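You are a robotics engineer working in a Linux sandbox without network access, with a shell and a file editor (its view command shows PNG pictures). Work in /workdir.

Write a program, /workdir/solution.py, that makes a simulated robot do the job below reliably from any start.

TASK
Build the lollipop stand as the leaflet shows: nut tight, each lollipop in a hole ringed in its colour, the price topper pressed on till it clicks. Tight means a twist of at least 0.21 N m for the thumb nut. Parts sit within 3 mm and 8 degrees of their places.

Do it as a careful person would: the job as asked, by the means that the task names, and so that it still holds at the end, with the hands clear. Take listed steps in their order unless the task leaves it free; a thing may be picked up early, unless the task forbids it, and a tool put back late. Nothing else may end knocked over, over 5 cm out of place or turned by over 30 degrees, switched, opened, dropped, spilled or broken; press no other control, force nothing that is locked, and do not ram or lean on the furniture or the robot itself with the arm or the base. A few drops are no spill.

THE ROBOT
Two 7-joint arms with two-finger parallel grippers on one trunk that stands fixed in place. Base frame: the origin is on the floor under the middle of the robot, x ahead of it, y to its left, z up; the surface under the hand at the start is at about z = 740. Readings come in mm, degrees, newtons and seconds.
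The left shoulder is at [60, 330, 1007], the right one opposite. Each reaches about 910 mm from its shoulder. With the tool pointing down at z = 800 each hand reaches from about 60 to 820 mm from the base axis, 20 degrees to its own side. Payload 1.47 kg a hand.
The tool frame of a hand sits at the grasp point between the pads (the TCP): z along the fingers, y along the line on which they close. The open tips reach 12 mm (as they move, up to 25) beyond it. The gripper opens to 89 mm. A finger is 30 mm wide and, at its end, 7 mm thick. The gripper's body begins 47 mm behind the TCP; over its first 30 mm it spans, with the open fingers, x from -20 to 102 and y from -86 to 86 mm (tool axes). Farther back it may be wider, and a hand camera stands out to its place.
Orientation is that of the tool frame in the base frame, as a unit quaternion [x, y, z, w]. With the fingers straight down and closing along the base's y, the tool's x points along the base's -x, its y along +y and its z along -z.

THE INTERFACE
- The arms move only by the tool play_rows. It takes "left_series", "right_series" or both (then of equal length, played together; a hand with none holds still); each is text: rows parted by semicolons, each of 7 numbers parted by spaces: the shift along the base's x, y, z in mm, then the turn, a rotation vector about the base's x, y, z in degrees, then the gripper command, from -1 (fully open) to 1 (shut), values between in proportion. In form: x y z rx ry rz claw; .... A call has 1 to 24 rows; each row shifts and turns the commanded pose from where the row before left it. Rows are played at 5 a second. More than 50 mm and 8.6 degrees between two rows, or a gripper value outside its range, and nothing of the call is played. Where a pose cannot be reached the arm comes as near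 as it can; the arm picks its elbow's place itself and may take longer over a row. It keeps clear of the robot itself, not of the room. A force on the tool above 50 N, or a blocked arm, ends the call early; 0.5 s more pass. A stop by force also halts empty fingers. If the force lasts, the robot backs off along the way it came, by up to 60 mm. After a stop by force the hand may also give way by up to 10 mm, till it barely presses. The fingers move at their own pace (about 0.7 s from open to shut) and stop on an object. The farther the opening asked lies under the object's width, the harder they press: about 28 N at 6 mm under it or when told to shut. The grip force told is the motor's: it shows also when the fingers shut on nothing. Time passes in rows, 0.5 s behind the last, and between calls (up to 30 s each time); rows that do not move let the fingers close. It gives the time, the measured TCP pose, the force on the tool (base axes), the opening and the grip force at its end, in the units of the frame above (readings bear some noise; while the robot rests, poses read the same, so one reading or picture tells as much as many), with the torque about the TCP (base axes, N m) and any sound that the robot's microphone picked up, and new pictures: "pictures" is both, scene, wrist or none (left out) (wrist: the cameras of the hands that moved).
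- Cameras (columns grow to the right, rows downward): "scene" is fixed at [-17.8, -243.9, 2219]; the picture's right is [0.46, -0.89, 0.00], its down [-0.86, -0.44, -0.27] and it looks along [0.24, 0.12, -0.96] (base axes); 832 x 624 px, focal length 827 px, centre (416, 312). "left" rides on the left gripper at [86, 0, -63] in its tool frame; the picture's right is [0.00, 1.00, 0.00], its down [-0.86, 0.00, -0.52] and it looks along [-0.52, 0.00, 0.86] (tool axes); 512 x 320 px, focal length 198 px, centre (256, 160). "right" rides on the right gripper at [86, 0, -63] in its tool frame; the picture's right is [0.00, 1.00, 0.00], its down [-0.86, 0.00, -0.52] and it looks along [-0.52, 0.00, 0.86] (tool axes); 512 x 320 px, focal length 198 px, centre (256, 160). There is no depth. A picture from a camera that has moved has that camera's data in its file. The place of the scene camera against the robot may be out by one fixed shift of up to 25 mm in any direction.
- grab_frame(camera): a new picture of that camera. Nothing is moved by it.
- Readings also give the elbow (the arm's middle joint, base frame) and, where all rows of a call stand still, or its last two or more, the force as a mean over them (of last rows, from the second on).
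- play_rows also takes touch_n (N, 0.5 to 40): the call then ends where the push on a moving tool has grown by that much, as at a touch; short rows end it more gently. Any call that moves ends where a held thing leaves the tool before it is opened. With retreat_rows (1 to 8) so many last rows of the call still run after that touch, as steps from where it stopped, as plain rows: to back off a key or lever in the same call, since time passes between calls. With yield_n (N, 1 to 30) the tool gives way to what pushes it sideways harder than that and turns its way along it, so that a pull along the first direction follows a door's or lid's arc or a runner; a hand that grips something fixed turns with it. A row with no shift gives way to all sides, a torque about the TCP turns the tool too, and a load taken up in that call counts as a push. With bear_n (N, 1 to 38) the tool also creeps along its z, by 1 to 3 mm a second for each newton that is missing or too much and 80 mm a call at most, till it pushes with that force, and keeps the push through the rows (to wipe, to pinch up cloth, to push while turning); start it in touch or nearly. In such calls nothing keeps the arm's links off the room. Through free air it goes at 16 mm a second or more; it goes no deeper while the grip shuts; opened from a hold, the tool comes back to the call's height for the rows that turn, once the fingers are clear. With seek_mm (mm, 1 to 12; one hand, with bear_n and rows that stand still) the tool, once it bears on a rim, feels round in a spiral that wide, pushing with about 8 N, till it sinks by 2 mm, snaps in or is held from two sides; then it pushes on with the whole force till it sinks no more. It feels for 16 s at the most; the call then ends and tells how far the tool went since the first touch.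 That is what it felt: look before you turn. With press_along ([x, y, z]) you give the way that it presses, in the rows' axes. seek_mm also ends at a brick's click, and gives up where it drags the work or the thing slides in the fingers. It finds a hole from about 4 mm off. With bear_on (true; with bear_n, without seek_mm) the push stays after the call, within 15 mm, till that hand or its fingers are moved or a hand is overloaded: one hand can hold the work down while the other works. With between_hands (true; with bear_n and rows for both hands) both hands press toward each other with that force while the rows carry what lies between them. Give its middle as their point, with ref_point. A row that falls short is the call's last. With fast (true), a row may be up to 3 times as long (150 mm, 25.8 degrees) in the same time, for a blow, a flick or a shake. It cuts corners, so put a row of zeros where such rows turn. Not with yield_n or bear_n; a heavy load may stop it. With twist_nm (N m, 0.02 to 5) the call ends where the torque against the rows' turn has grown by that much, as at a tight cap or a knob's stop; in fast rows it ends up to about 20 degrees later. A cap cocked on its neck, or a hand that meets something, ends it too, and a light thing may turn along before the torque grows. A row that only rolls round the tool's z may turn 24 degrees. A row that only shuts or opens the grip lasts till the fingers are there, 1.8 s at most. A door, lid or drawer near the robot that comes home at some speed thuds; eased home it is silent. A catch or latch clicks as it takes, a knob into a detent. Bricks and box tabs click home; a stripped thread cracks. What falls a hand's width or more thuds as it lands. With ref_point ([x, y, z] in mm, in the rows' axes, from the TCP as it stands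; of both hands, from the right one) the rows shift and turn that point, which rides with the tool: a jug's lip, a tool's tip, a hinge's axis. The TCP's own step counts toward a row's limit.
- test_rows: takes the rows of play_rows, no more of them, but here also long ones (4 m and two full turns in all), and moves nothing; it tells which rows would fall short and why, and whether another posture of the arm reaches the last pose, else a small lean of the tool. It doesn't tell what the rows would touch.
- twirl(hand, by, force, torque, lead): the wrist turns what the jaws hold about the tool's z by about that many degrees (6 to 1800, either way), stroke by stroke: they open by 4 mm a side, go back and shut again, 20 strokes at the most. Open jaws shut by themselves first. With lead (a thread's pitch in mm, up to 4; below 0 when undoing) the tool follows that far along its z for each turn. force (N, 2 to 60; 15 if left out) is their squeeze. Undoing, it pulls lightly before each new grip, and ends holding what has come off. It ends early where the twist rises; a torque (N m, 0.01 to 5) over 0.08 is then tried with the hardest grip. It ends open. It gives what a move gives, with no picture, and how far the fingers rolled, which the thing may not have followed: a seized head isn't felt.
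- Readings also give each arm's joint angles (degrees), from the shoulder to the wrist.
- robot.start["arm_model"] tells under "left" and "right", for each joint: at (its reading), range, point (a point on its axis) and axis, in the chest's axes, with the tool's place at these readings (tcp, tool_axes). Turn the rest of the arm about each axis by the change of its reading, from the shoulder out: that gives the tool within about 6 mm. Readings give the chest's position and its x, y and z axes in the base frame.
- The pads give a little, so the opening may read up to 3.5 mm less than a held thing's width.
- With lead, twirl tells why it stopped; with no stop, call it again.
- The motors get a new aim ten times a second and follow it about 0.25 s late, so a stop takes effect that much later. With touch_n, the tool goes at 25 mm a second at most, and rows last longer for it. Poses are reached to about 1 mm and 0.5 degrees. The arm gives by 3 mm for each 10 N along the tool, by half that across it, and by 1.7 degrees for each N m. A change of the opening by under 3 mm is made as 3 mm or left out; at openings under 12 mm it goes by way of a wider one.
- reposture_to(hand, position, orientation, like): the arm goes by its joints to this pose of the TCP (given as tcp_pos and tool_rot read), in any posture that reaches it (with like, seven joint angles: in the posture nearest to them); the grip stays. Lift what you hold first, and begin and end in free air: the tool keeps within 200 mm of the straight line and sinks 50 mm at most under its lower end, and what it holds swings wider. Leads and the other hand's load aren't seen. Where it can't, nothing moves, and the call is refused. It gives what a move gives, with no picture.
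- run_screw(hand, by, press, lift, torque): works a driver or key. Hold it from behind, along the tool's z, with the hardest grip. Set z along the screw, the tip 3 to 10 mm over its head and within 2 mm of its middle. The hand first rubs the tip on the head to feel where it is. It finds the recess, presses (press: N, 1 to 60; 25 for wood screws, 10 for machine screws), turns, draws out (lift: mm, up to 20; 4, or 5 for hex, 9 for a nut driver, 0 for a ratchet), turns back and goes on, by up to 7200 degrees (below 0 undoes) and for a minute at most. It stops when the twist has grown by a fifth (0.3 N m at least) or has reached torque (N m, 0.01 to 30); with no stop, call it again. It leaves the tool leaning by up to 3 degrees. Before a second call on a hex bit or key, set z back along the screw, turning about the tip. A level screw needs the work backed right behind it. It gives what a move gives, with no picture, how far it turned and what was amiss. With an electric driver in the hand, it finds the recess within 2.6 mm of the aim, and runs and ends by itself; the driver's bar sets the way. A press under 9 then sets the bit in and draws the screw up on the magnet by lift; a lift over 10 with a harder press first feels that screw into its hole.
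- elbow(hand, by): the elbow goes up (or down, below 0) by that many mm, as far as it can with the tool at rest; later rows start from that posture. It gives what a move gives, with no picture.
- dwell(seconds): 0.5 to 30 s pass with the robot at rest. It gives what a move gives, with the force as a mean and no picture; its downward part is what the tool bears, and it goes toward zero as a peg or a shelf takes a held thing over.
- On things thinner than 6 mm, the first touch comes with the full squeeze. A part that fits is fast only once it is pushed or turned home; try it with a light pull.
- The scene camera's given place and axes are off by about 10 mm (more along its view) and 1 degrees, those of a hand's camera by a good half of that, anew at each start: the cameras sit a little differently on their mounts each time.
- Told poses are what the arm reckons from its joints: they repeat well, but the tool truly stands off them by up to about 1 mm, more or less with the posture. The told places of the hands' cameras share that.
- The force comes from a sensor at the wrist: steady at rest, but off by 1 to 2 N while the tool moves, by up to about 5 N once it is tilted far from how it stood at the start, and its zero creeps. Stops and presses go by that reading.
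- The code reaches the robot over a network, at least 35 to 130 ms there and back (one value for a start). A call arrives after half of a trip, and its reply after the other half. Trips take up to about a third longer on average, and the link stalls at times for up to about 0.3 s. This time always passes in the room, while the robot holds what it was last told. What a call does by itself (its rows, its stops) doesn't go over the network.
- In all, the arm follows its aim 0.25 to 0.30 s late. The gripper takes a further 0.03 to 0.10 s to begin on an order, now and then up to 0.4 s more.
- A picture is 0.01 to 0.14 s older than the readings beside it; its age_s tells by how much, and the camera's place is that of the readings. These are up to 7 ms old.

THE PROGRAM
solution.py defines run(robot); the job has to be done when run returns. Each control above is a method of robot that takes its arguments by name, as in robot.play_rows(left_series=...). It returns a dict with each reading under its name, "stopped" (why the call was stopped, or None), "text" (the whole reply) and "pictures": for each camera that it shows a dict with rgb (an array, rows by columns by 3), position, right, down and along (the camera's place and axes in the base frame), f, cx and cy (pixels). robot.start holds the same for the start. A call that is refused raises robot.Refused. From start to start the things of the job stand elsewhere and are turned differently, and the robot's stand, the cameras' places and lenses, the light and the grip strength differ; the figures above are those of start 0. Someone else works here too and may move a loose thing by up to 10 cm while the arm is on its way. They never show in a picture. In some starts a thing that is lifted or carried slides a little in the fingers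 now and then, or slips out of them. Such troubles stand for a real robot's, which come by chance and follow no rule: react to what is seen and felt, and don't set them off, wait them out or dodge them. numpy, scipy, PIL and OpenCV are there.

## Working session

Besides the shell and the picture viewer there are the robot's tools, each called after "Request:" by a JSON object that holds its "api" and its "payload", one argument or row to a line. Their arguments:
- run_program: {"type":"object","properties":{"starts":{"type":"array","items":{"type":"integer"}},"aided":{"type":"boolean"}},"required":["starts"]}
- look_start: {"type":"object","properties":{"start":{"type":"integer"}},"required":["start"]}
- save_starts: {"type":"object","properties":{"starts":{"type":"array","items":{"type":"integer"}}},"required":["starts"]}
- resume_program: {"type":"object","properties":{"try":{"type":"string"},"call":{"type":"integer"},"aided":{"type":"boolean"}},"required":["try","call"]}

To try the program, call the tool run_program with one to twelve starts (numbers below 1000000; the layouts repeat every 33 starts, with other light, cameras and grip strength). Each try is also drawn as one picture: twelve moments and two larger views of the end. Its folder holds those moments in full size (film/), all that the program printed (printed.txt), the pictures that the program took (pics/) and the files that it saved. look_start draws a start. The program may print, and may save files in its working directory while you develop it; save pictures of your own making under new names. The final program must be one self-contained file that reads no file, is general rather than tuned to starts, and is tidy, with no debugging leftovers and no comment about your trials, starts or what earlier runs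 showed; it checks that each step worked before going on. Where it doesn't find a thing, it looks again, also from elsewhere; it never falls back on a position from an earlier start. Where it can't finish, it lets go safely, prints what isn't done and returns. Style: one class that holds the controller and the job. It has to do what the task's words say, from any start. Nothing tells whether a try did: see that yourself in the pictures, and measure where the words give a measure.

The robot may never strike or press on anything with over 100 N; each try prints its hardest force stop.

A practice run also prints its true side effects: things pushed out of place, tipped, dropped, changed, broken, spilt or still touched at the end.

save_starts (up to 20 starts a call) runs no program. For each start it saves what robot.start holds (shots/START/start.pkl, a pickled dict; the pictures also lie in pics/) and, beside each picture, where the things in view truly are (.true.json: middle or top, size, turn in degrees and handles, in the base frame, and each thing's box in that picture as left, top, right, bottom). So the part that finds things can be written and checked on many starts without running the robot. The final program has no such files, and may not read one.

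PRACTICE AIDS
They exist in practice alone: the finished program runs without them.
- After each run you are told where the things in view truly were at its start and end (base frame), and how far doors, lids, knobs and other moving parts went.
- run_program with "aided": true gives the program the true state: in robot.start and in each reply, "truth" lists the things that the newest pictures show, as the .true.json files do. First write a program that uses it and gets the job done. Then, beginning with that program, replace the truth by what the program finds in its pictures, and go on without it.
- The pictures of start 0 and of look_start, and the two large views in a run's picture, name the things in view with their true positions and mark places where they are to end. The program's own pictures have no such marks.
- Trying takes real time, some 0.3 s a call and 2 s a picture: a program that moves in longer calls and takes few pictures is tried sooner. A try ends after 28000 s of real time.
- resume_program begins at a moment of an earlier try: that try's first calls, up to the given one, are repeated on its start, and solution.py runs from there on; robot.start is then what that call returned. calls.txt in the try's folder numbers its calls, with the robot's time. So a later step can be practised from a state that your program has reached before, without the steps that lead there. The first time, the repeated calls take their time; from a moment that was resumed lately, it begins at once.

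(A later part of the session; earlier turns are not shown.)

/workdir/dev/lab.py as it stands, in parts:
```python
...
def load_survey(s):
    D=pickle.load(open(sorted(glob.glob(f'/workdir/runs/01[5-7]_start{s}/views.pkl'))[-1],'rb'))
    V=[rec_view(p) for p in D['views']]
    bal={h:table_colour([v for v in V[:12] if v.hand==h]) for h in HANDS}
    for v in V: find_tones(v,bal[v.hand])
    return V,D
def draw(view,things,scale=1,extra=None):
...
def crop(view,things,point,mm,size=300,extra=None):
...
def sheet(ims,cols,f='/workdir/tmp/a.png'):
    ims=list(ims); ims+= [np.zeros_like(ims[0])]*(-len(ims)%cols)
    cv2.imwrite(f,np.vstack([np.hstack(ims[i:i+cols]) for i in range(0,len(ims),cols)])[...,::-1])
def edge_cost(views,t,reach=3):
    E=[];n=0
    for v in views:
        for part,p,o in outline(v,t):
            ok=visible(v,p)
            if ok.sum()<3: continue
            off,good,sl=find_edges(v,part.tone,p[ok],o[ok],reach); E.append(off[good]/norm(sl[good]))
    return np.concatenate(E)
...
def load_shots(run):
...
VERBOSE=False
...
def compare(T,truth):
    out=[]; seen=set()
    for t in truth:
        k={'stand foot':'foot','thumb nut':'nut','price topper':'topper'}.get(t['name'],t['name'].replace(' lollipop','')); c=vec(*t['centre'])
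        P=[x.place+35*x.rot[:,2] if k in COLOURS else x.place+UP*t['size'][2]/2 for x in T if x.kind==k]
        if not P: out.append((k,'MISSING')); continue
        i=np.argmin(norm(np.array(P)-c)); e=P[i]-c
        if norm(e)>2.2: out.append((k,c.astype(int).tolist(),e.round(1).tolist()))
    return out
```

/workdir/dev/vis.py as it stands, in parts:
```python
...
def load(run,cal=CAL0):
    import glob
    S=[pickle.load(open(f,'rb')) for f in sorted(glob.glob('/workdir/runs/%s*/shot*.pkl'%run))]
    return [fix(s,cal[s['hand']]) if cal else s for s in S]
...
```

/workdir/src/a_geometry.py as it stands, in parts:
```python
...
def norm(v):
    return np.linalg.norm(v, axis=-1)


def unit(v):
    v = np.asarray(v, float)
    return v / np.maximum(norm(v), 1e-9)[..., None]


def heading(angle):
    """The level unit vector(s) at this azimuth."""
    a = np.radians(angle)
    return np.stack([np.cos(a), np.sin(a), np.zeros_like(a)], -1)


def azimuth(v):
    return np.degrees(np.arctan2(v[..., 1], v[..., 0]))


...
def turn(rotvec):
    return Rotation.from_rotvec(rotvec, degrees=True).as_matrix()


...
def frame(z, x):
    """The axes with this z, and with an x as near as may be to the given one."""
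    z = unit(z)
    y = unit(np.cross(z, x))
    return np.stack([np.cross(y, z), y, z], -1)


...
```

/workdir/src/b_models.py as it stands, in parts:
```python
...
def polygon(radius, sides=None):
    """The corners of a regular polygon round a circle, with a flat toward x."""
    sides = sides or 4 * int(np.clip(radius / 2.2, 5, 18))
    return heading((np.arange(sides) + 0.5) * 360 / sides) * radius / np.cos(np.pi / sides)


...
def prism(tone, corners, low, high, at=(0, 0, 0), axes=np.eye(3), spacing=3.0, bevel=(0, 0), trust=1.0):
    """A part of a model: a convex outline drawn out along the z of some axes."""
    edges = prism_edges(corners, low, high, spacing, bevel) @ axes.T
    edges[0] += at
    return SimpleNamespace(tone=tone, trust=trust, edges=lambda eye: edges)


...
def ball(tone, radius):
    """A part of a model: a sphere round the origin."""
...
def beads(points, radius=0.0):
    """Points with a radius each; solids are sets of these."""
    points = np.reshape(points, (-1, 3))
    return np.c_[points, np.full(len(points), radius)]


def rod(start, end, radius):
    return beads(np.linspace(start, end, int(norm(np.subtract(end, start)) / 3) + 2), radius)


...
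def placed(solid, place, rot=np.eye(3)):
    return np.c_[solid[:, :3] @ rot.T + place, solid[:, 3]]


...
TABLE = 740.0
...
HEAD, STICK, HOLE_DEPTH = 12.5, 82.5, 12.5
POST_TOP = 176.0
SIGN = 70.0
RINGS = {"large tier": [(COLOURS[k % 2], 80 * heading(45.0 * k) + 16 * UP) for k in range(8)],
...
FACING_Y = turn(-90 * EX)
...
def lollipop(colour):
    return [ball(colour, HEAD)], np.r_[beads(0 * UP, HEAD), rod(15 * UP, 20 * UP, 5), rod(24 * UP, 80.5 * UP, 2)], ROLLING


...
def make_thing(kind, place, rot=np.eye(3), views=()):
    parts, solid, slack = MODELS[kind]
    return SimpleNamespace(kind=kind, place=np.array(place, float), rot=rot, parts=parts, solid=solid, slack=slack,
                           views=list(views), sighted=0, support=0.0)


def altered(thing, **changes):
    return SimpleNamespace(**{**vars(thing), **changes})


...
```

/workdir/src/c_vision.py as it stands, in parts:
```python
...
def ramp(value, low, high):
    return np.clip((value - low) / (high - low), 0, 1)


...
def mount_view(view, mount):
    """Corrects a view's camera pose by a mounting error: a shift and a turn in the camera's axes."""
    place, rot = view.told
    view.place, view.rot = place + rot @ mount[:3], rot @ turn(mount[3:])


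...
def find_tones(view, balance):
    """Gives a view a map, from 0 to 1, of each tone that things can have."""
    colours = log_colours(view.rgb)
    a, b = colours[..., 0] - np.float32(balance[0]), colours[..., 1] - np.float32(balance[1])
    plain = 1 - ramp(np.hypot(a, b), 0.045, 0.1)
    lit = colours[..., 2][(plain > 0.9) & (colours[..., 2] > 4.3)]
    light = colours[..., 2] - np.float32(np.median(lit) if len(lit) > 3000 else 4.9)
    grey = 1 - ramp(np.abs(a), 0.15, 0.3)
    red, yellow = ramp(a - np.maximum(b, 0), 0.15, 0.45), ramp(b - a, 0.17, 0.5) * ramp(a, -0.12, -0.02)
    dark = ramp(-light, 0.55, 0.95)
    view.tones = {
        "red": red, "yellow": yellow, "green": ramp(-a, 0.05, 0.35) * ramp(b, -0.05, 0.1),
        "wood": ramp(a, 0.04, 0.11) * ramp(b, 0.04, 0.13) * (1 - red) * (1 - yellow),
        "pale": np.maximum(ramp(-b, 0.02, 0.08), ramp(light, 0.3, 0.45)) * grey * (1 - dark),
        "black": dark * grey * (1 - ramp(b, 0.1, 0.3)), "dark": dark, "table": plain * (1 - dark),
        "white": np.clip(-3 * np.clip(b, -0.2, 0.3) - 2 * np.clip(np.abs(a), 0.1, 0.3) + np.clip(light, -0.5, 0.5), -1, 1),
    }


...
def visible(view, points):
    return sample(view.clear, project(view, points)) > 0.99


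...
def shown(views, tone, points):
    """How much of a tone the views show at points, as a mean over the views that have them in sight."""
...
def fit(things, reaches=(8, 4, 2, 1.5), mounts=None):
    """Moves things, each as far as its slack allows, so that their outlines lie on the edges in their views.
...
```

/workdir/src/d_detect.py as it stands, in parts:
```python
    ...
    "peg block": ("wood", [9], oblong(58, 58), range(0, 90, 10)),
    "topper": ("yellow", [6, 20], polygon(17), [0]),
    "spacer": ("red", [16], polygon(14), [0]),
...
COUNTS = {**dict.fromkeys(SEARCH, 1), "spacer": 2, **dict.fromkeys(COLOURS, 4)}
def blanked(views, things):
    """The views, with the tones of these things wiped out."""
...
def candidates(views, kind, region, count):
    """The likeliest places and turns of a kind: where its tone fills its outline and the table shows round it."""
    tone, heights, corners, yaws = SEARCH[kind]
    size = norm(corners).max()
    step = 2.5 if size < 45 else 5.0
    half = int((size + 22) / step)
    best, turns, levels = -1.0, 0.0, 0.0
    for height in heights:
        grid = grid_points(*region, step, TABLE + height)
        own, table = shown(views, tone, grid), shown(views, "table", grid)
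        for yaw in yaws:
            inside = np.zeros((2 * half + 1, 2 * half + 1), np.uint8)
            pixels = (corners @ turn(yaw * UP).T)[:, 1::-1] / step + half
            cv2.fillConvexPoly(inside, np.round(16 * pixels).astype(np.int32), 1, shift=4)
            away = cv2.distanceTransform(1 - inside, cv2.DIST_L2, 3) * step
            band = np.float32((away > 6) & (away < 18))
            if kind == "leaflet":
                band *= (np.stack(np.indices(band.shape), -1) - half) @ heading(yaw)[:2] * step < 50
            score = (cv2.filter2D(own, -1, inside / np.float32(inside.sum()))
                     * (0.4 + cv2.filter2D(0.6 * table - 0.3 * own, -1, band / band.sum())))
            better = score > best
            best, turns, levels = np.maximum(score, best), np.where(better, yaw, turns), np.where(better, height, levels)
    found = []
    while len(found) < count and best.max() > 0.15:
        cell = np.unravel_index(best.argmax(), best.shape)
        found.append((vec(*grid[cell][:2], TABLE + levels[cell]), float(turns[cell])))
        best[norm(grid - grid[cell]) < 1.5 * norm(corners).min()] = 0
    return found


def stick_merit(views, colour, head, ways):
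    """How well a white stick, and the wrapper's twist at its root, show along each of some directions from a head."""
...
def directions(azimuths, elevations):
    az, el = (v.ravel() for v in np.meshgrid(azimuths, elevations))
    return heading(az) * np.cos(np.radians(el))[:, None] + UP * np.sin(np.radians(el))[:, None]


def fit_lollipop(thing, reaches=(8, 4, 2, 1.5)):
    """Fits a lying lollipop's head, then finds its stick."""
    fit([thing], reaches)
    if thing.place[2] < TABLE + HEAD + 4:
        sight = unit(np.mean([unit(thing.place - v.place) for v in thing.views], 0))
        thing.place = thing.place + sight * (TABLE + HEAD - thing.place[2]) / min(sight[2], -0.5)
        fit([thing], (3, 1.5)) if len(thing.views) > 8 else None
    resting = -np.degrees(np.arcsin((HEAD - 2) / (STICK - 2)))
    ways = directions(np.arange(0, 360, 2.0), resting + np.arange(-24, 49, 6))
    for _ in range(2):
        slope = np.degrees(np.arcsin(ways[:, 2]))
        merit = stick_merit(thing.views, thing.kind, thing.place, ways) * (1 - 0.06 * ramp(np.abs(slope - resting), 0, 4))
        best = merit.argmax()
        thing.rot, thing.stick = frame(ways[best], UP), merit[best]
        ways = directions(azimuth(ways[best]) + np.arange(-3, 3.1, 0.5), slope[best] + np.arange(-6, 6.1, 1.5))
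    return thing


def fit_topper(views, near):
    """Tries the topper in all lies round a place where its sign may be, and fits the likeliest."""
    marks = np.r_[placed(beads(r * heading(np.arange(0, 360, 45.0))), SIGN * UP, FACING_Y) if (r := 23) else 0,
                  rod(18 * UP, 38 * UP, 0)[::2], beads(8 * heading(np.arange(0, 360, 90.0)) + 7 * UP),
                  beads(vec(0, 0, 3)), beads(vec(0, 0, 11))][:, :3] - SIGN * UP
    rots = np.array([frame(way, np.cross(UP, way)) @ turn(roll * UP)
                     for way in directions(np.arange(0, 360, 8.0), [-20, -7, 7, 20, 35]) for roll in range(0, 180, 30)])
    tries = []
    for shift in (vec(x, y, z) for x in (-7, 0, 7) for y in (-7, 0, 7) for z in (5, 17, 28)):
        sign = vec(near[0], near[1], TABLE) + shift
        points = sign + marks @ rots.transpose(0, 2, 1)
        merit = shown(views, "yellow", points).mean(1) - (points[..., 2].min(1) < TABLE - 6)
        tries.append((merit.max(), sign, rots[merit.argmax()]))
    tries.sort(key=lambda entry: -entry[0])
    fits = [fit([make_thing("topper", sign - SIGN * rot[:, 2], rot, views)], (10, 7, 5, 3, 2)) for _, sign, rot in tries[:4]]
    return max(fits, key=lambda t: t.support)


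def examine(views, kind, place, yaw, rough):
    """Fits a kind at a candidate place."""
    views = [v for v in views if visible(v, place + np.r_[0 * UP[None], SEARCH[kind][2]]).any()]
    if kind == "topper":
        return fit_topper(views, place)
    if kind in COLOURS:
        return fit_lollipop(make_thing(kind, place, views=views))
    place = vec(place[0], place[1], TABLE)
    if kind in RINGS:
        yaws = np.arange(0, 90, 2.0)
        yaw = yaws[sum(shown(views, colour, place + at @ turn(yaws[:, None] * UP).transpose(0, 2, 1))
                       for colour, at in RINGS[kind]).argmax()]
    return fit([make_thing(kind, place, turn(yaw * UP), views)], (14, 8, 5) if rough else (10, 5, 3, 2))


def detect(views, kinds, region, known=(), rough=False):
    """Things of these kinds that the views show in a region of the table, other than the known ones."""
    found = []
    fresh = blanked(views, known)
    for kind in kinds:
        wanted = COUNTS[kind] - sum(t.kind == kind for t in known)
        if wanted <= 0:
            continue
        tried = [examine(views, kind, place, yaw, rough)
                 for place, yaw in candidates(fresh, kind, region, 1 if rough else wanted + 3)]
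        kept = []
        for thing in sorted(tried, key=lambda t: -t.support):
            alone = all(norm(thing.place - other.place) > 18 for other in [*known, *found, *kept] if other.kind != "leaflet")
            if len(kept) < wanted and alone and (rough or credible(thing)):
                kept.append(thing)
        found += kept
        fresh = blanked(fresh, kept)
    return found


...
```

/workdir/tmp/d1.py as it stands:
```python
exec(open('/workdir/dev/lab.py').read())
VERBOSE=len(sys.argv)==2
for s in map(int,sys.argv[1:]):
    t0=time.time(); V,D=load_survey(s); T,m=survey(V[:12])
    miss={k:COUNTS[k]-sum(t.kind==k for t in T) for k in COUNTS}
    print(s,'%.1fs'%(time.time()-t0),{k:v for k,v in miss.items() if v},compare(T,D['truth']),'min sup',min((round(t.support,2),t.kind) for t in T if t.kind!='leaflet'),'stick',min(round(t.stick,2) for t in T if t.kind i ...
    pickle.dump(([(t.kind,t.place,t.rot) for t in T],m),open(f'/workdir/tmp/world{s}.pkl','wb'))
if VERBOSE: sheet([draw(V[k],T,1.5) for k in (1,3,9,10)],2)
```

View /workdir/tmp/a.png

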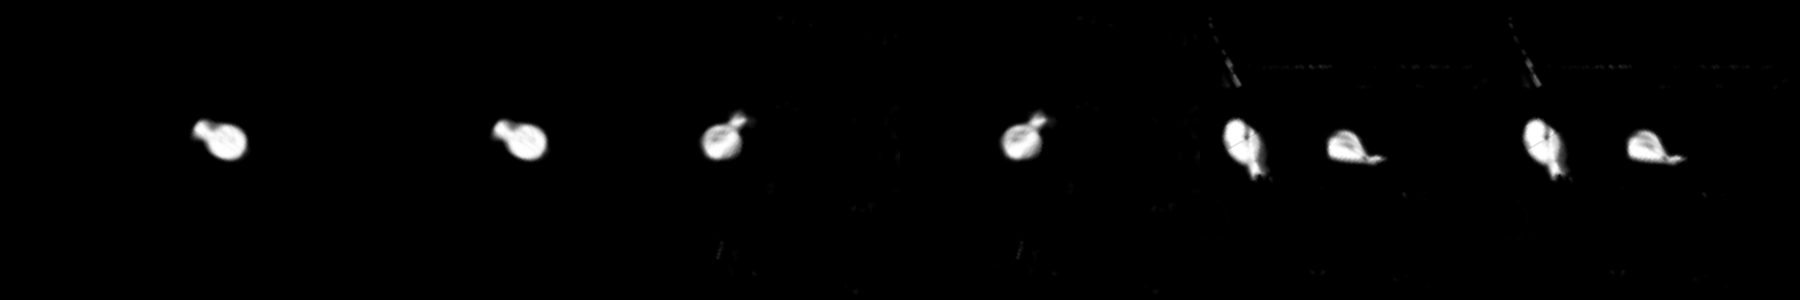

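```bash
cd /workdir && python - <<'E'
s=open('src/d_detect.py').read()
s=s.replace('''"topper": ("yellow", [6, 20], polygon(17), [0]),''','''"topper": ("yellow", [5, 16, 28], polygon(26), [0]),''')
s=s.replace('''        own, table = shown(views, tone, grid), shown(views, "table", grid)
''','''        own, ground = shown(views, tone, grid), shown(views, "table" if tone == "wood" else "ground", grid)
''')
s=s.replace('''(0.4 + cv2.filter2D(0.6 * table - 0.3 * own, -1, band / band.sum())))''','''(0.25 + cv2.filter2D(0.75 * ground - 0.25 * own, -1, band / band.sum())))''')
s=s.replace("< 1.5 * norm(corners).min()] = 0","< 1.8 * norm(corners).min()] = 0")
a=s.index('def fit_lollipop'); b=s.index('def examine')
s=s[:a]+'''def fit_lollipop(thing, reaches=(8, 4, 2, 1.5)):
    """Fits a lying lollipop's head, then finds its stick, which dips under the table's top only beyond its edge."""
    fit([thing], reaches)
    if thing.place[2] < TABLE + HEAD + 4:
        sight = unit(np.mean([unit(thing.place - v.place) for v in thing.views], 0))
        thing.place = thing.place + sight * (TABLE + HEAD - thing.place[2]) / min(sight[2], -0.5)
    ways = directions(np.arange(0, 360, 2.0), RESTING + np.arange(-24, 49, 6))
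    for _ in range(2):
        slope, tips = np.degrees(np.arcsin(ways[:, 2])), thing.place + STICK * ways
        beside = tips[:, None] * vec(1, 1, 0) + TABLE * UP + 10 * heading(np.arange(0, 360, 60.0))
        sunk = ramp(TABLE + 1.5 - tips[:, 2], 0, 2) * ramp(shown(thing.views, "ground", beside).mean(1), 0.3, 0.6)
        merit = stick_merit(thing.views, thing.kind, thing.place, ways)
        merit *= (1 - 0.06 * ramp(np.abs(slope - RESTING), 0, 4)) * (1 - 0.5 * sunk)
        best = merit.argmax()
        thing.rot, thing.stick = frame(ways[best], UP), merit[best]
        ways = directions(azimuth(ways[best]) + np.arange(-3, 3.1, 0.5), slope[best] + np.arange(-6, 6.1, 1.5))
    return thing


def fit_topper(views, near):
    """Tries the topper in all lies round a place where its sign may be, and fits the likeliest."""
    rim = placed(beads(23 * heading(np.arange(0, 360, 45.0))), SIGN * UP, FACING_Y)
    socket = beads(np.r_[8 * heading(np.arange(0, 360, 90.0)) + 7 * UP, [3 * UP, 11 * UP]])
    marks = np.r_[rim, rod(18 * UP, 38 * UP, 0)[::2], socket][:, :3] - SIGN * UP
    rots = np.array([frame(way, np.cross(UP, way)) @ turn(roll * UP)
                     for way in directions(np.arange(0, 360, 8.0), [-20, -7, 7, 20, 35]) for roll in range(0, 180, 30)])
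    tries = []
    for shift in (vec(x, y, z) for x in (-7, 0, 7) for y in (-7, 0, 7) for z in (5, 17, 28)):
        sign = vec(near[0], near[1], TABLE) + shift
        points = sign + marks @ rots.transpose(0, 2, 1)
        merit = shown(views, "yellow", points).mean(1) - (points[..., 2].min(1) < TABLE - 6)
        tries.append((merit.max(), sign, rots[merit.argmax()]))
    tries.sort(key=lambda entry: -entry[0])
    fits = [fit([make_thing("topper", sign - SIGN * rot[:, 2], rot, views)], (10, 7, 5, 3, 2)) for _, sign, rot in tries[:4]]
    return max(fits, key=lambda t: t.support)


'''+s[b:]
a=s.index('def detect')
s=s[:a]+'''def credibility(thing):
    """Above 1 where a fit is good enough to be believed."""
    return min(thing.support / (0.25 if thing.kind == "leaflet" else 0.4), thing.stick / 0.12)


def detect(views, kinds, region, known=(), rough=False):
    """Things of these kinds that the views show in a region of the table, other than the known ones."""
    found = []
    fresh = blanked(views, known)
    for kind in kinds:
        wanted = COUNTS[kind] - sum(t.kind == kind for t in known)
        kept = []
        for place, yaw in candidates(fresh, kind, region, 1 if rough else wanted + 5) if wanted > 0 else ():
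            thing = examine(views, kind, place, yaw, rough)
            print('   ', thing.kind, thing.place.round(), round(thing.support, 2), thing.sighted, round(thing.stick, 2)) if VERBOSE else 0
            if rough or credibility(thing) > 1 and all(apart(thing, other) for other in [*known, *found, *kept]):
                kept.append(thing)
            if sum(credibility(t) > 1.5 for t in kept) >= wanted:
                break
        kept = sorted(kept, key=credibility, reverse=True)[:max(wanted, 0)]
        found += kept
        fresh = blanked(fresh, kept)
    return found


def apart(thing, other):
    return other.kind == "leaflet" or norm(thing.place - other.place) > 18
'''
open('src/d_detect.py','w').write(s)
s=open('src/b_models.py').read()
s=s.replace("sighted=0, support=0.0)","sighted=0, support=0.0, stick=1.0)")
s=s.replace("POST_TOP = 176.0\n","RESTING = -np.degrees(np.arcsin((HEAD - 2) / (STICK - 2)))\nPOST_TOP = 176.0\n")
open('src/b_models.py','w').write(s)
s=open('src/c_vision.py').read()
s=s.replace('''    dark = ramp(-light, 0.55, 0.95)
''','''    dark = ramp(-light, 0.55, 0.95)
    wood, table = ramp(a, 0.04, 0.11) * ramp(b, 0.04, 0.13) * (1 - red) * (1 - yellow), plain * (1 - dark)
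''')
s=s.replace('''        "wood": ramp(a, 0.04, 0.11) * ramp(b, 0.04, 0.13) * (1 - red) * (1 - yellow),
''','''        "wood": wood, "table": table, "ground": np.maximum(wood, table),
''')
s=s.replace('''"dark": dark, "table": plain * (1 - dark),''','''"dark": dark,''')
open('src/c_vision.py','w').write(s)
E
sed -i 's/if norm(e)>2.2/if norm(e)>3/' dev/lab.py
(python tmp/d1.py 33 34 35 36 37 38 > tmp/o1.txt 2>&1 & python tmp/d1.py 39 40 41 42 43 > tmp/o2.txt 2>&1; wait); cat tmp/o1.txt tmp/o2.txt
```

```text
33 9.6s {} [('red', [735, -308, 748], [0.6, -2.7, -2.7]), ('green', [317, -412, 751], [-4.0, -2.6, -6.6]), ('green', [623, 4, 748], [0.5, -1.0, -3.8])] min sup (np.float64(0.57), 'red') stick 0.24
34 9.3s {} [] min sup (np.float64(0.55), 'green') stick 0.33
35 9.4s {} [('red', [460, -419, 748], [-1.2, -0.2, -3.9]), ('red', [634, -176, 748], [0.5, 0.7, -4.6]), ('green', [717, -353, 748], [0.2, 0.2, -3.4]), ('foot', [642, 128, 828], [-63.1, -71.4, -0.0])] min sup (np.float64(0.57), 'red') stick 0.33
36 8.2s {} [('red', [492, -227, 748], [-0.0, 0.7, -3.0]), ('red', [636, -481, 748], [0.6, 0.3, -4.3]), ('green', [481, -309, 748], [0.8, 0.9, -3.0]), ('green', [366, -489, 748], [-0.7, -0.4, -2.9]), ('yellow', [471, -507, 748], [-0.1, -1.6, -4.7])] min sup (np.float64(0.6), 'green') stick 0.33
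37 9.6s {} [('red', [314, -377, 741], [-1.6, -1.0, -3.6]), ('red', [701, -454, 748], [0.6, -0.8, -3.0]), ('red', [759, -404, 748], [0.9, 0.1, -3.5]), ('green', [498, -501, 748], [-0.5, -1.3, -4.9]), ('green', [405, -455, 748], [-0.3, -2.2, -4.2]), ('foot', [566, -36, 828], [-57.1, -24.9, -0.0])] min sup (np.float64(0.52), 'yellow') stick 0.24
38 8.0s {} [('red', [220, -200, 742], [-0.2, -1.5, -3.0]), ('red', [652, -369, 748], [0.6, -1.4, -2.7]), ('green', [486, -376, 748], [-0.8, -1.0, -3.1]), ('green', [594, -389, 759], [-0.6, 0.4, 2.9]), ('yellow', [539, -404, 748], [0.1, -0.8, -2.9])] min sup (np.float64(0.57), 'green') stick 0.3
39 9.0s {} [('red', [554, -209, 755], [-0.3, -0.4, -4.3]), ('red', [729, -526, 748], [1.0, -1.5, -3.9]), ('green', [437, -227, 748], [-0.2, -0.2, -3.0]), ('yellow', [622, -345, 748], [-0.2, -0.0, -3.3]), ('yellow', [705, -369, 748], [0.1, -0.4, -3.0])] min sup (np.float64(0.61), 'red') stick 0.28
40 8.9s {'yellow': 1} [('red', [697, -322, 748], [0.9, 0.5, -3.0]), ('green', [309, -485, 748], [-2.4, -1.7, -3.9]), ('yellow', [284, -325, 748], [15.8, -88.5, 0.6]), ('yellow', [662, -247, 748], [-0.0, 0.7, -3.4])] min sup (np.float64(0.59), 'red') stick 0.22
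41 8.4s {} [] min sup (np.float64(0.61), 'green') stick 0.35
42 9.8s {} [('red', [350, 150, 748], [-0.8, -0.9, -2.9]), ('red', [333, -3, 748], [-1.5, -0.2, -2.7]), ('green', [550, -274, 748], [-1.0, 1.2, -4.1]), ('green', [576, -314, 748], [0.3, 0.3, -3.7])] min sup (np.float64(0.54), 'green') stick 0.27
43 10.2s {} [('red', [402, -304, 748], [-1.2, -0.9, -3.8]), ('green', [497, -361, 748], [-1.3, 0.4, -3.7]), ('green', [571, -364, 748], [-0.6, -0.8, -3.4]), ('yellow', [460, -299, 764], [-1.6, 0.8, -3.7])] min sup (np.float64(0.57), 'yellow') stick 0.31
```

```bash
cd /workdir && python - <<'E'
exec(open('/workdir/dev/lab.py').read())
s=37
V,D=load_survey(s); W,m=pickle.load(open(f'tmp/world{s}.pkl','rb'))
for v in V: mount_view(v,m[v.hand])
T=[make_thing(*w) for w in W]; print(m)
for t in T:
    if t.kind in COLOURS:
        d=t.rot[:,2]; U=[v for v in V[:12] if visible(v,t.place[None])[0]]
        ways=directions([azimuth(d)],np.arange(-16,3,2.))
        print(t.kind,t.place,round(np.degrees(np.arcsin(d[2])),1),stick_merit(U,t.kind,t.place,ways))
E
```

```text
{'left': array([ 3.88, -0.95, -2.74, -0.06, -0.3 ,  0.28]), 'right': array([-0.55,  4.09,  0.81,  0.26, -0.34, -0.03])}
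red [ 341.8  -363.06  749.06] -19.5 [0.54 0.5  0.42 0.34 0.29 0.25 0.22 0.2  0.18 0.17]
red [ 779.33 -432.66  749.09] -7.5 [0.18 0.23 0.28 0.36 0.44 0.46 0.44 0.39 0.33 0.26]
red [ 689.47 -229.9   751.09] -7.5 [0.15 0.22 0.31 0.38 0.41 0.39 0.34 0.28 0.22 0.17]
red [ 728.95 -433.47  749.56] -7.5 [0.19 0.23 0.27 0.36 0.44 0.43 0.35 0.23 0.13 0.07]
green [ 370.04 -455.95  748.42] -7.5 [0.08 0.1  0.15 0.21 0.28 0.36 0.33 0.27 0.21 0.16]
green [ 394.9  -198.43  750.18] -7.5 [0.15 0.18 0.23 0.29 0.37 0.4  0.38 0.34 0.28 0.24]
green [ 363.21 -390.99  749.55] -7.5 [0.22 0.29 0.36 0.41 0.43 0.43 0.41 0.39 0.36 0.33]
green [ 531.36 -494.74  747.68] -7.5 [0.31 0.32 0.33 0.36 0.41 0.44 0.44 0.42 0.37 0.32]
yellow [ 819.24 -268.05  750.73] -7.5 [0.12 0.19 0.27 0.39 0.47 0.47 0.41 0.32 0.23 0.18]
yellow [ 513.75 -260.08  749.81] -7.5 [0.23 0.28 0.32 0.37 0.41 0.42 0.41 0.38 0.34 0.31]
yellow [ 442.97 -291.61  749.68] -7.5 [0.13 0.15 0.2  0.28 0.36 0.4  0.4  0.38 0.33 0.27]
yellow [996.65 724.24 751.9 ] -6.0 [0.02 0.04 0.08 0.11 0.19 0.22 0.21 0.15 0.13 0.14]
```

```bash
cd /workdir && python - <<'E'
exec(open('/workdir/dev/lab.py').read())
for s in range(33,44):
    V,D=load_survey(s); W,m=pickle.load(open(f'tmp/world{s}.pkl','rb'))
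    for v in V: mount_view(v,m[v.hand])
    T=[make_thing(*w) for w in W]; out=[]
    for h in HANDS:
        Z=[];R=[]
        for t in T:
            if t.kind in COLOURS and t.place[2]<756:
                U=[v for v in V[:12] if v.hand==h and visible(v,t.place[None])[0]]
                if len(U)>=3:
                    u=fit([altered(t,views=U)],(3,2,2)); Z.append(u.place[2]); R.append(np.median(edge_cost(U,u,2)))
        out.append((h,len(Z),np.round(np.median(Z),1) if Z else None,np.round(np.median(R),2) if R else None))
    b=[t for t in T if t.kind=='block'][0]
    U=[v for v in V[:12] if v.hand=='right']
    u=fit([altered(b,views=U,slack=LOOSE,parts=b.parts[1:])],(3,2,2))
    print(s,*[(o[0],o[1],float(o[2] or 0),float(o[3] or 0)) for o in out],u.place[2].round(1),m['right'],m['left'])
E
```

```text
33 ('left', 2, 749.6, -0.58) ('right', 10, 750.3, -0.61) 741.2 [ 2.01 -2.2  -5.93  0.7  -0.19  0.13] [ -5.34  -4.2  -10.99  -0.02   0.15   0.51]
34 ('left', 1, 751.2, -0.52) ('right', 11, 750.4, -0.56) 740.7 [ 3.21  1.4  -3.06 -0.19 -0.09 -0.14] [-2.12 -2.77  2.84  0.5   0.09  0.24]
35 ('left', 2, 750.1, -0.58) ('right', 12, 749.3, -0.64) 740.8 [ 0.4  -2.18  9.94 -0.72 -0.    0.17] [-0.43  0.19 10.71 -0.2  -0.22  0.34]
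36 ('left', 0, 0.0, 0.0) ('right', 12, 749.5, -0.61) 740.0 [-0.78  0.   17.58 -0.01  0.15 -0.29] [ 6.74  0.65 -2.62  0.06  0.61 -0.01]
37 ('left', 0, 0.0, 0.0) ('right', 11, 749.4, -0.61) 740.6 [-0.55  4.09  0.81  0.26 -0.34 -0.03] [ 3.88 -0.95 -2.74 -0.06 -0.3   0.28]
38 ('left', 1, 750.4, -0.61) ('right', 12, 749.9, -0.73) 740.9 [ 2.51  0.21  0.34 -0.5   0.33 -0.03] [ 4.07  0.44  1.84 -0.04  0.32  0.43]
39 ('left', 0, 0.0, 0.0) ('right', 12, 749.9, -0.61) 740.6 [-2.9   1.51  0.43 -0.65  0.23 -0.12] [ 2.03 -2.38 -0.88  0.16  0.39  0.24]
40 ('left', 2, 751.9, -0.47) ('right', 10, 749.9, -0.61) 740.7 [ 0.2  -3.59  2.9   0.38 -0.43 -0.51] [-0.35 -3.65 -2.22  0.48 -0.84 -0.01]
41 ('left', 2, 751.0, -0.5) ('right', 10, 750.1, -0.71) 740.8 [ 3.97 -0.52  4.53  0.17  0.37 -0.18] [-2.57  1.9   5.7  -0.21 -0.07  0.5 ]
42 ('left', 5, 749.2, -0.48) ('right', 7, 748.9, -0.57) 740.0 [ 2.17  2.76 23.76 -0.35 -0.12 -0.47] [ 3.1   1.8  -3.86  0.22  0.22 -0.06]
43 ('left', 3, 750.4, -0.68) ('right', 11, 749.1, -0.75) 740.6 [ 1.   -5.54  1.24  0.27  0.56 -0.05] [-0.8   0.95  0.89 -0.6   0.22 -0.24]
```

```bash
cd /workdir && python - <<'E'
exec(open('/workdir/dev/lab.py').read())
for s in (33,36,39,42):
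    V,D=load_survey(s); W,m=pickle.load(open(f'tmp/world{s}.pkl','rb'))
    for v in V: mount_view(v,m[v.hand])
    T=[make_thing(*w) for w in W]; out=[]
    for r in (12.1,11.8,11.5,11.2):
        Z=[];R=[]
        for t in T:
            if t.kind in COLOURS and t.place[2]<756:
                U=[v for v in V[:12] if visible(v,t.place[None])[0]]
                if len(U)>=3:
                    u=fit([altered(t,views=U,parts=[ball(t.kind,r)])],(3,2,2)); Z.append(u.place[2]); R.append(np.median(edge_cost(U,u,2)))
        out.append((r,float(np.round(np.median(Z),1)),float(np.round(np.median(R),2))))
    print(s,out)
V=load_shots('013'); print([(i,v.hand[0],v.tag) for i,v in enumerate(V)])
sheet([draw(v,[],0.8) for v in V[:16]],4)
E
```

```text
33 [(12.1, 750.5, -0.32), (11.8, 750.9, -0.11), (11.5, 751.1, 0.02), (11.2, 751.4, 0.03)]
36 [(12.1, 750.1, -0.36), (11.8, 750.4, -0.11), (11.5, 750.8, 0.0), (11.2, 751.4, 0.07)]
39 [(12.1, 750.1, -0.31), (11.8, 750.4, -0.15), (11.5, 750.7, 0.03), (11.2, 751.6, 0.07)]
42 [(12.1, 750.3, -0.32), (11.8, 750.5, -0.13), (11.5, 750.7, -0.06), (11.2, 750.8, 0.04)]
[(0, 'r', 'above'), (1, 'r', 'down'), (2, 'r', 'lifted'), (3, 'l', 'meet'), (4, 'r', 'meet'), (5, 'l', 'in'), (6, 'r', 'in'), (7, 'l', 'open'), (8, 'r', 'open'), (9, 'l', 'back'), (10, 'r', 'back'), (11, 'l', 'over'), (12, 'l', 'near'), (13, 'l', 'ins'), (14, 'l', 'done'), (15, 'r', 'above'), (16, 'r', 'down'), (17, 'r', 'lifted'), (18, 'l', 'meet'), (19, 'r', 'meet'), (20, 'l', 'in'), (21, 'r', 'in'), (22, 'l', 'open'), (23, 'r', 'open'), (24, 'l', 'back'), (25, 'r', 'back'), (26, 'l', 'over'), (27, 'l', 'near'), (28, 'l', 'ins'), (29, 'l', 'done')]
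```

View /workdir/tmp/a.png

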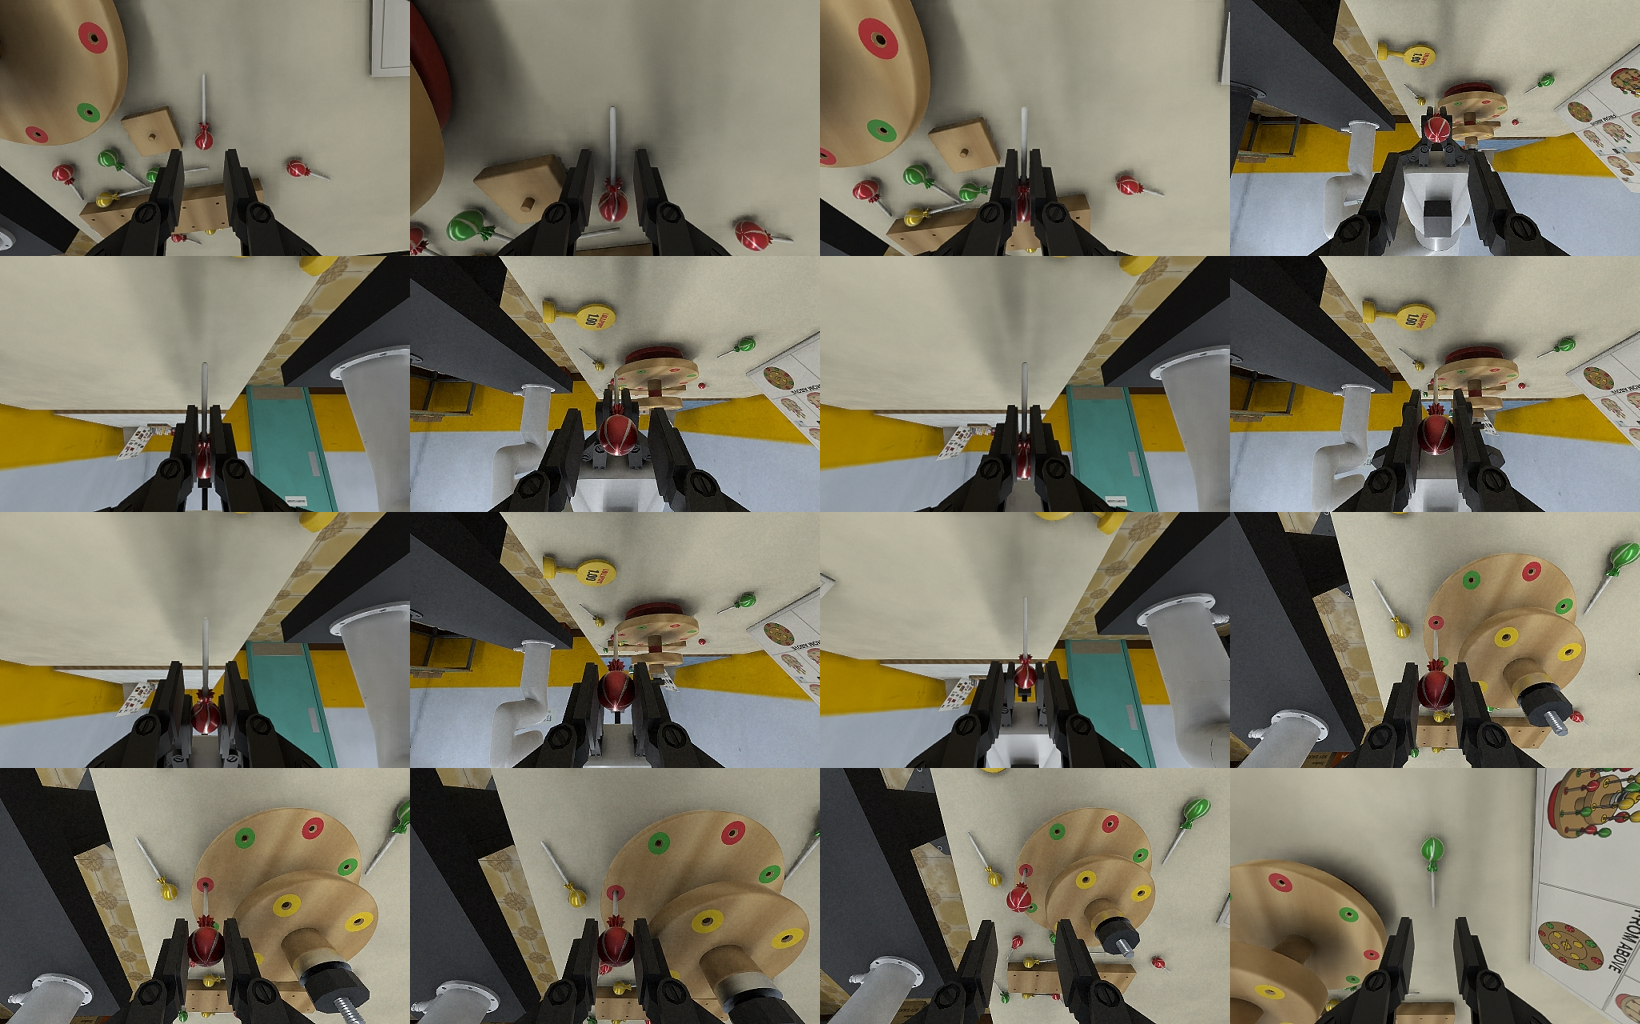

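```bash
cd /workdir && python - <<'E'
exec(open('/workdir/dev/lab.py').read())
V=load_shots('013'); ims=[]
for i in (9,11,12,13,24,26,27,28):
    v=V[i]; p=v.tool[0]+v.tool[1]@vec(0,0,55)
    ims.append(crop(v,[],p,50,400,extra=v.tool[0]+np.array([[0,0,97.5],[0,0,15]])@v.tool[1].T)); print(i,v.tool[0])
sheet(ims,4)
E
```

```text
9 [379.1 212.4 909.7]
11 [390.4 -29.1 915.3]
12 [391.7 -30.9 895. ]
13 [391.5 -29.4 879.9]
24 [379.9 209.9 910.5]
26 [428.6  17.2 916.7]
27 [428.2  18.3 894.6]
28 [428.4  17.3 877.9]
```

View /workdir/tmp/a.png

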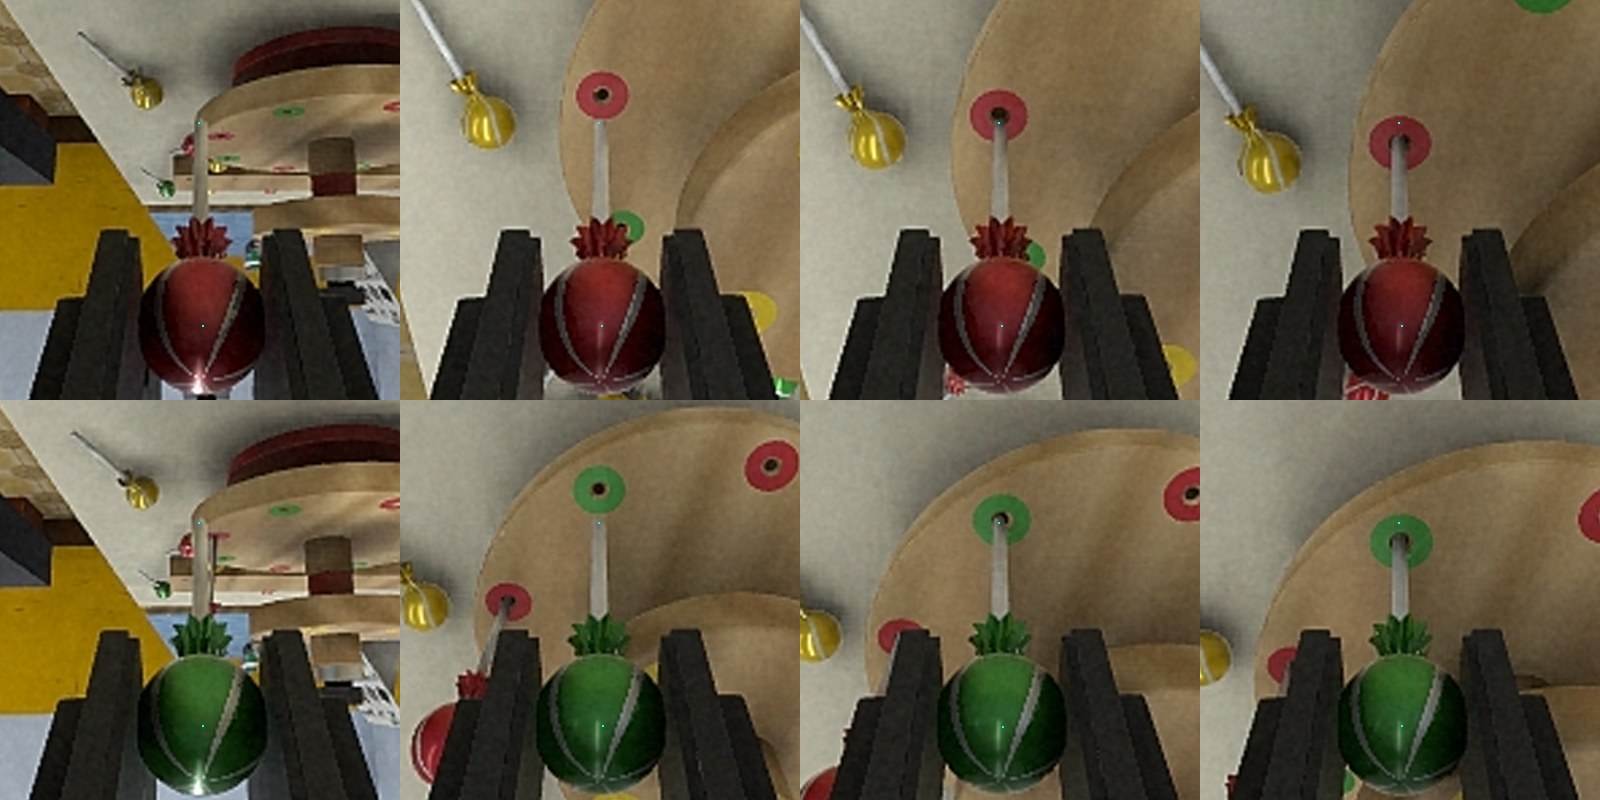

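```bash
cd /workdir && sed -i 's/return \[ball(colour, HEAD)\]/return [ball(colour, HEAD - 0.7)]/' src/b_models.py && cat > tmp/h1.py <<'E'
exec(open('/workdir/dev/lab.py').read())
V=load_shots('013'); ims=[]
def in_tool(view):
    place,rot=view.tool
    return altered(view,place=(view.place-place)@rot,rot=rot.T@view.rot)
for grp in ((11,),(12,),(11,12),(26,),(27,),(26,27)):
    U=[in_tool(V[i]) for i in grp]; k='red' if grp[0]<20 else 'green'; out=[]
    for pitch in (-3,0,3):
        t=make_thing(k,vec(0,0,15),turn(pitch*EY),U); t.parts=[ball(k,12),prism('white',polygon(2),35,STICK)]; t.slack=vec(1,.3,1,5,5,.02)
        fit([t],(5,3,2,1.5)); out.append(t.place+STICK*t.rot[:,2])
    print(grp,t.place,np.array(out).ravel(),round(t.support,2))
    if len(grp)==1:
        v=U[0]; ims+=[crop(v,[t],vec(0,0,75),25,400),crop(altered(v,rgb=np.dstack([v.tones['white']*127+128]*3)),[],vec(0,0,75),25,400)]
sheet(ims,4)
E
python tmp/h1.py
```

```text
(11,) [ 0.04 -0.06 15.64] [-3.02  0.46 98.08 -2.77  0.47 98.08 -2.54  0.48 98.09] 0.77
(12,) [ 0.03 -0.05 15.71] [-3.34  0.18 98.03 -1.09  0.13 98.15 -1.13  0.09 98.21] 0.8
(11, 12) [-0.21 -0.09 15.87] [-3.5   0.31 98.19 -1.97  0.38 98.36 -1.25  0.37 98.36] 0.79
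(26,) [ 0.39 -0.17 15.41] [-0.76 -0.25 97.83  0.61 -0.2  97.89  1.27 -0.13 97.9 ] 0.87
(27,) [ 0.42 -0.15 15.67] [-0.37  0.09 98.13 -0.36  0.09 98.15 -0.39  0.08 98.17] 0.87
(26, 27) [ 0.48 -0.22 15.52] [-0.52 -0.09 98.   -0.46 -0.05 97.99 -0.37 -0.04 98.02] 0.87
```

View /workdir/tmp/a.png

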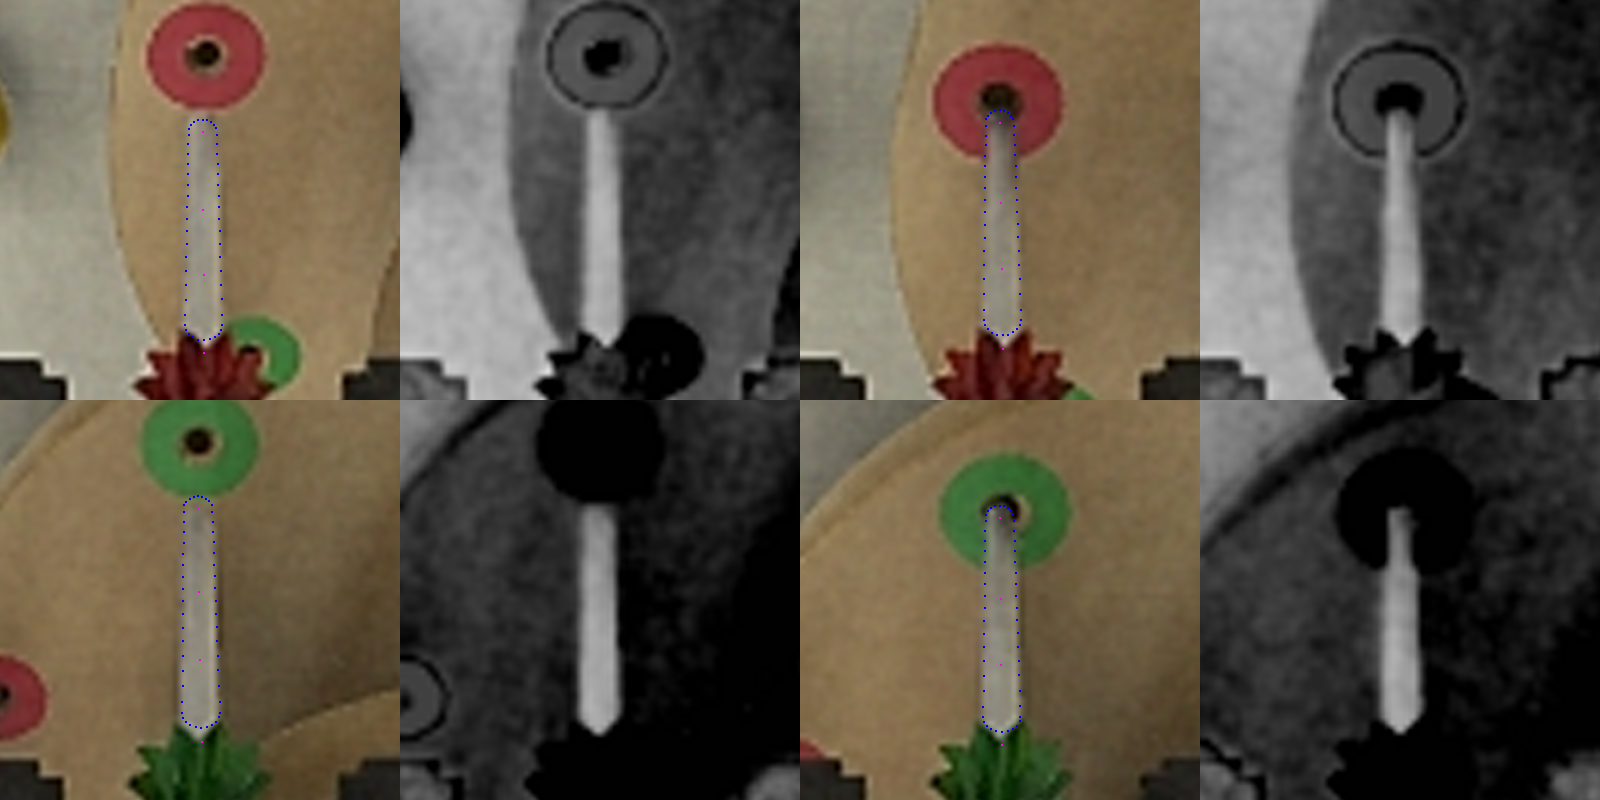

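```bash
cd /workdir && cat > tmp/p1.py <<'E'
exec(open('/workdir/dev/lab.py').read())
ims=[]
for s in (33,34,36):
    V,D=load_survey(s); W,m=pickle.load(open(f'tmp/world{s}.pkl','rb'))
    for v in V: mount_view(v,m[v.hand])
    f=[t for t in D['truth'] if t['name']=='stand foot'][-1]; print(f)
    p=vec(*f['centre'][:2],740)
    ims+=[crop(v,[],p+100*UP,90,400) for v in V[12:]]
sheet(ims,4)
E
python tmp/p1.py
```

```text
{'name': 'stand foot', 'centre': [470.0, -52.0, 828.0], 'size': [136.0, 136.0, 176.0], 'yaw': 165.0, 'tilt': 0, 'foot_top_z': [740.0, 916.0]}
{'name': 'stand foot', 'centre': [470.0, 50.0, 828.0], 'size': [136.0, 136.0, 176.0], 'yaw': -90.0, 'tilt': 0, 'foot_top_z': [740.0, 916.0]}
{'name': 'stand foot', 'centre': [597.0, -23.0, 828.0], 'size': [136.0, 136.0, 176.0], 'yaw': 89.0, 'tilt': 0, 'foot_top_z': [740.0, 916.0]}
```

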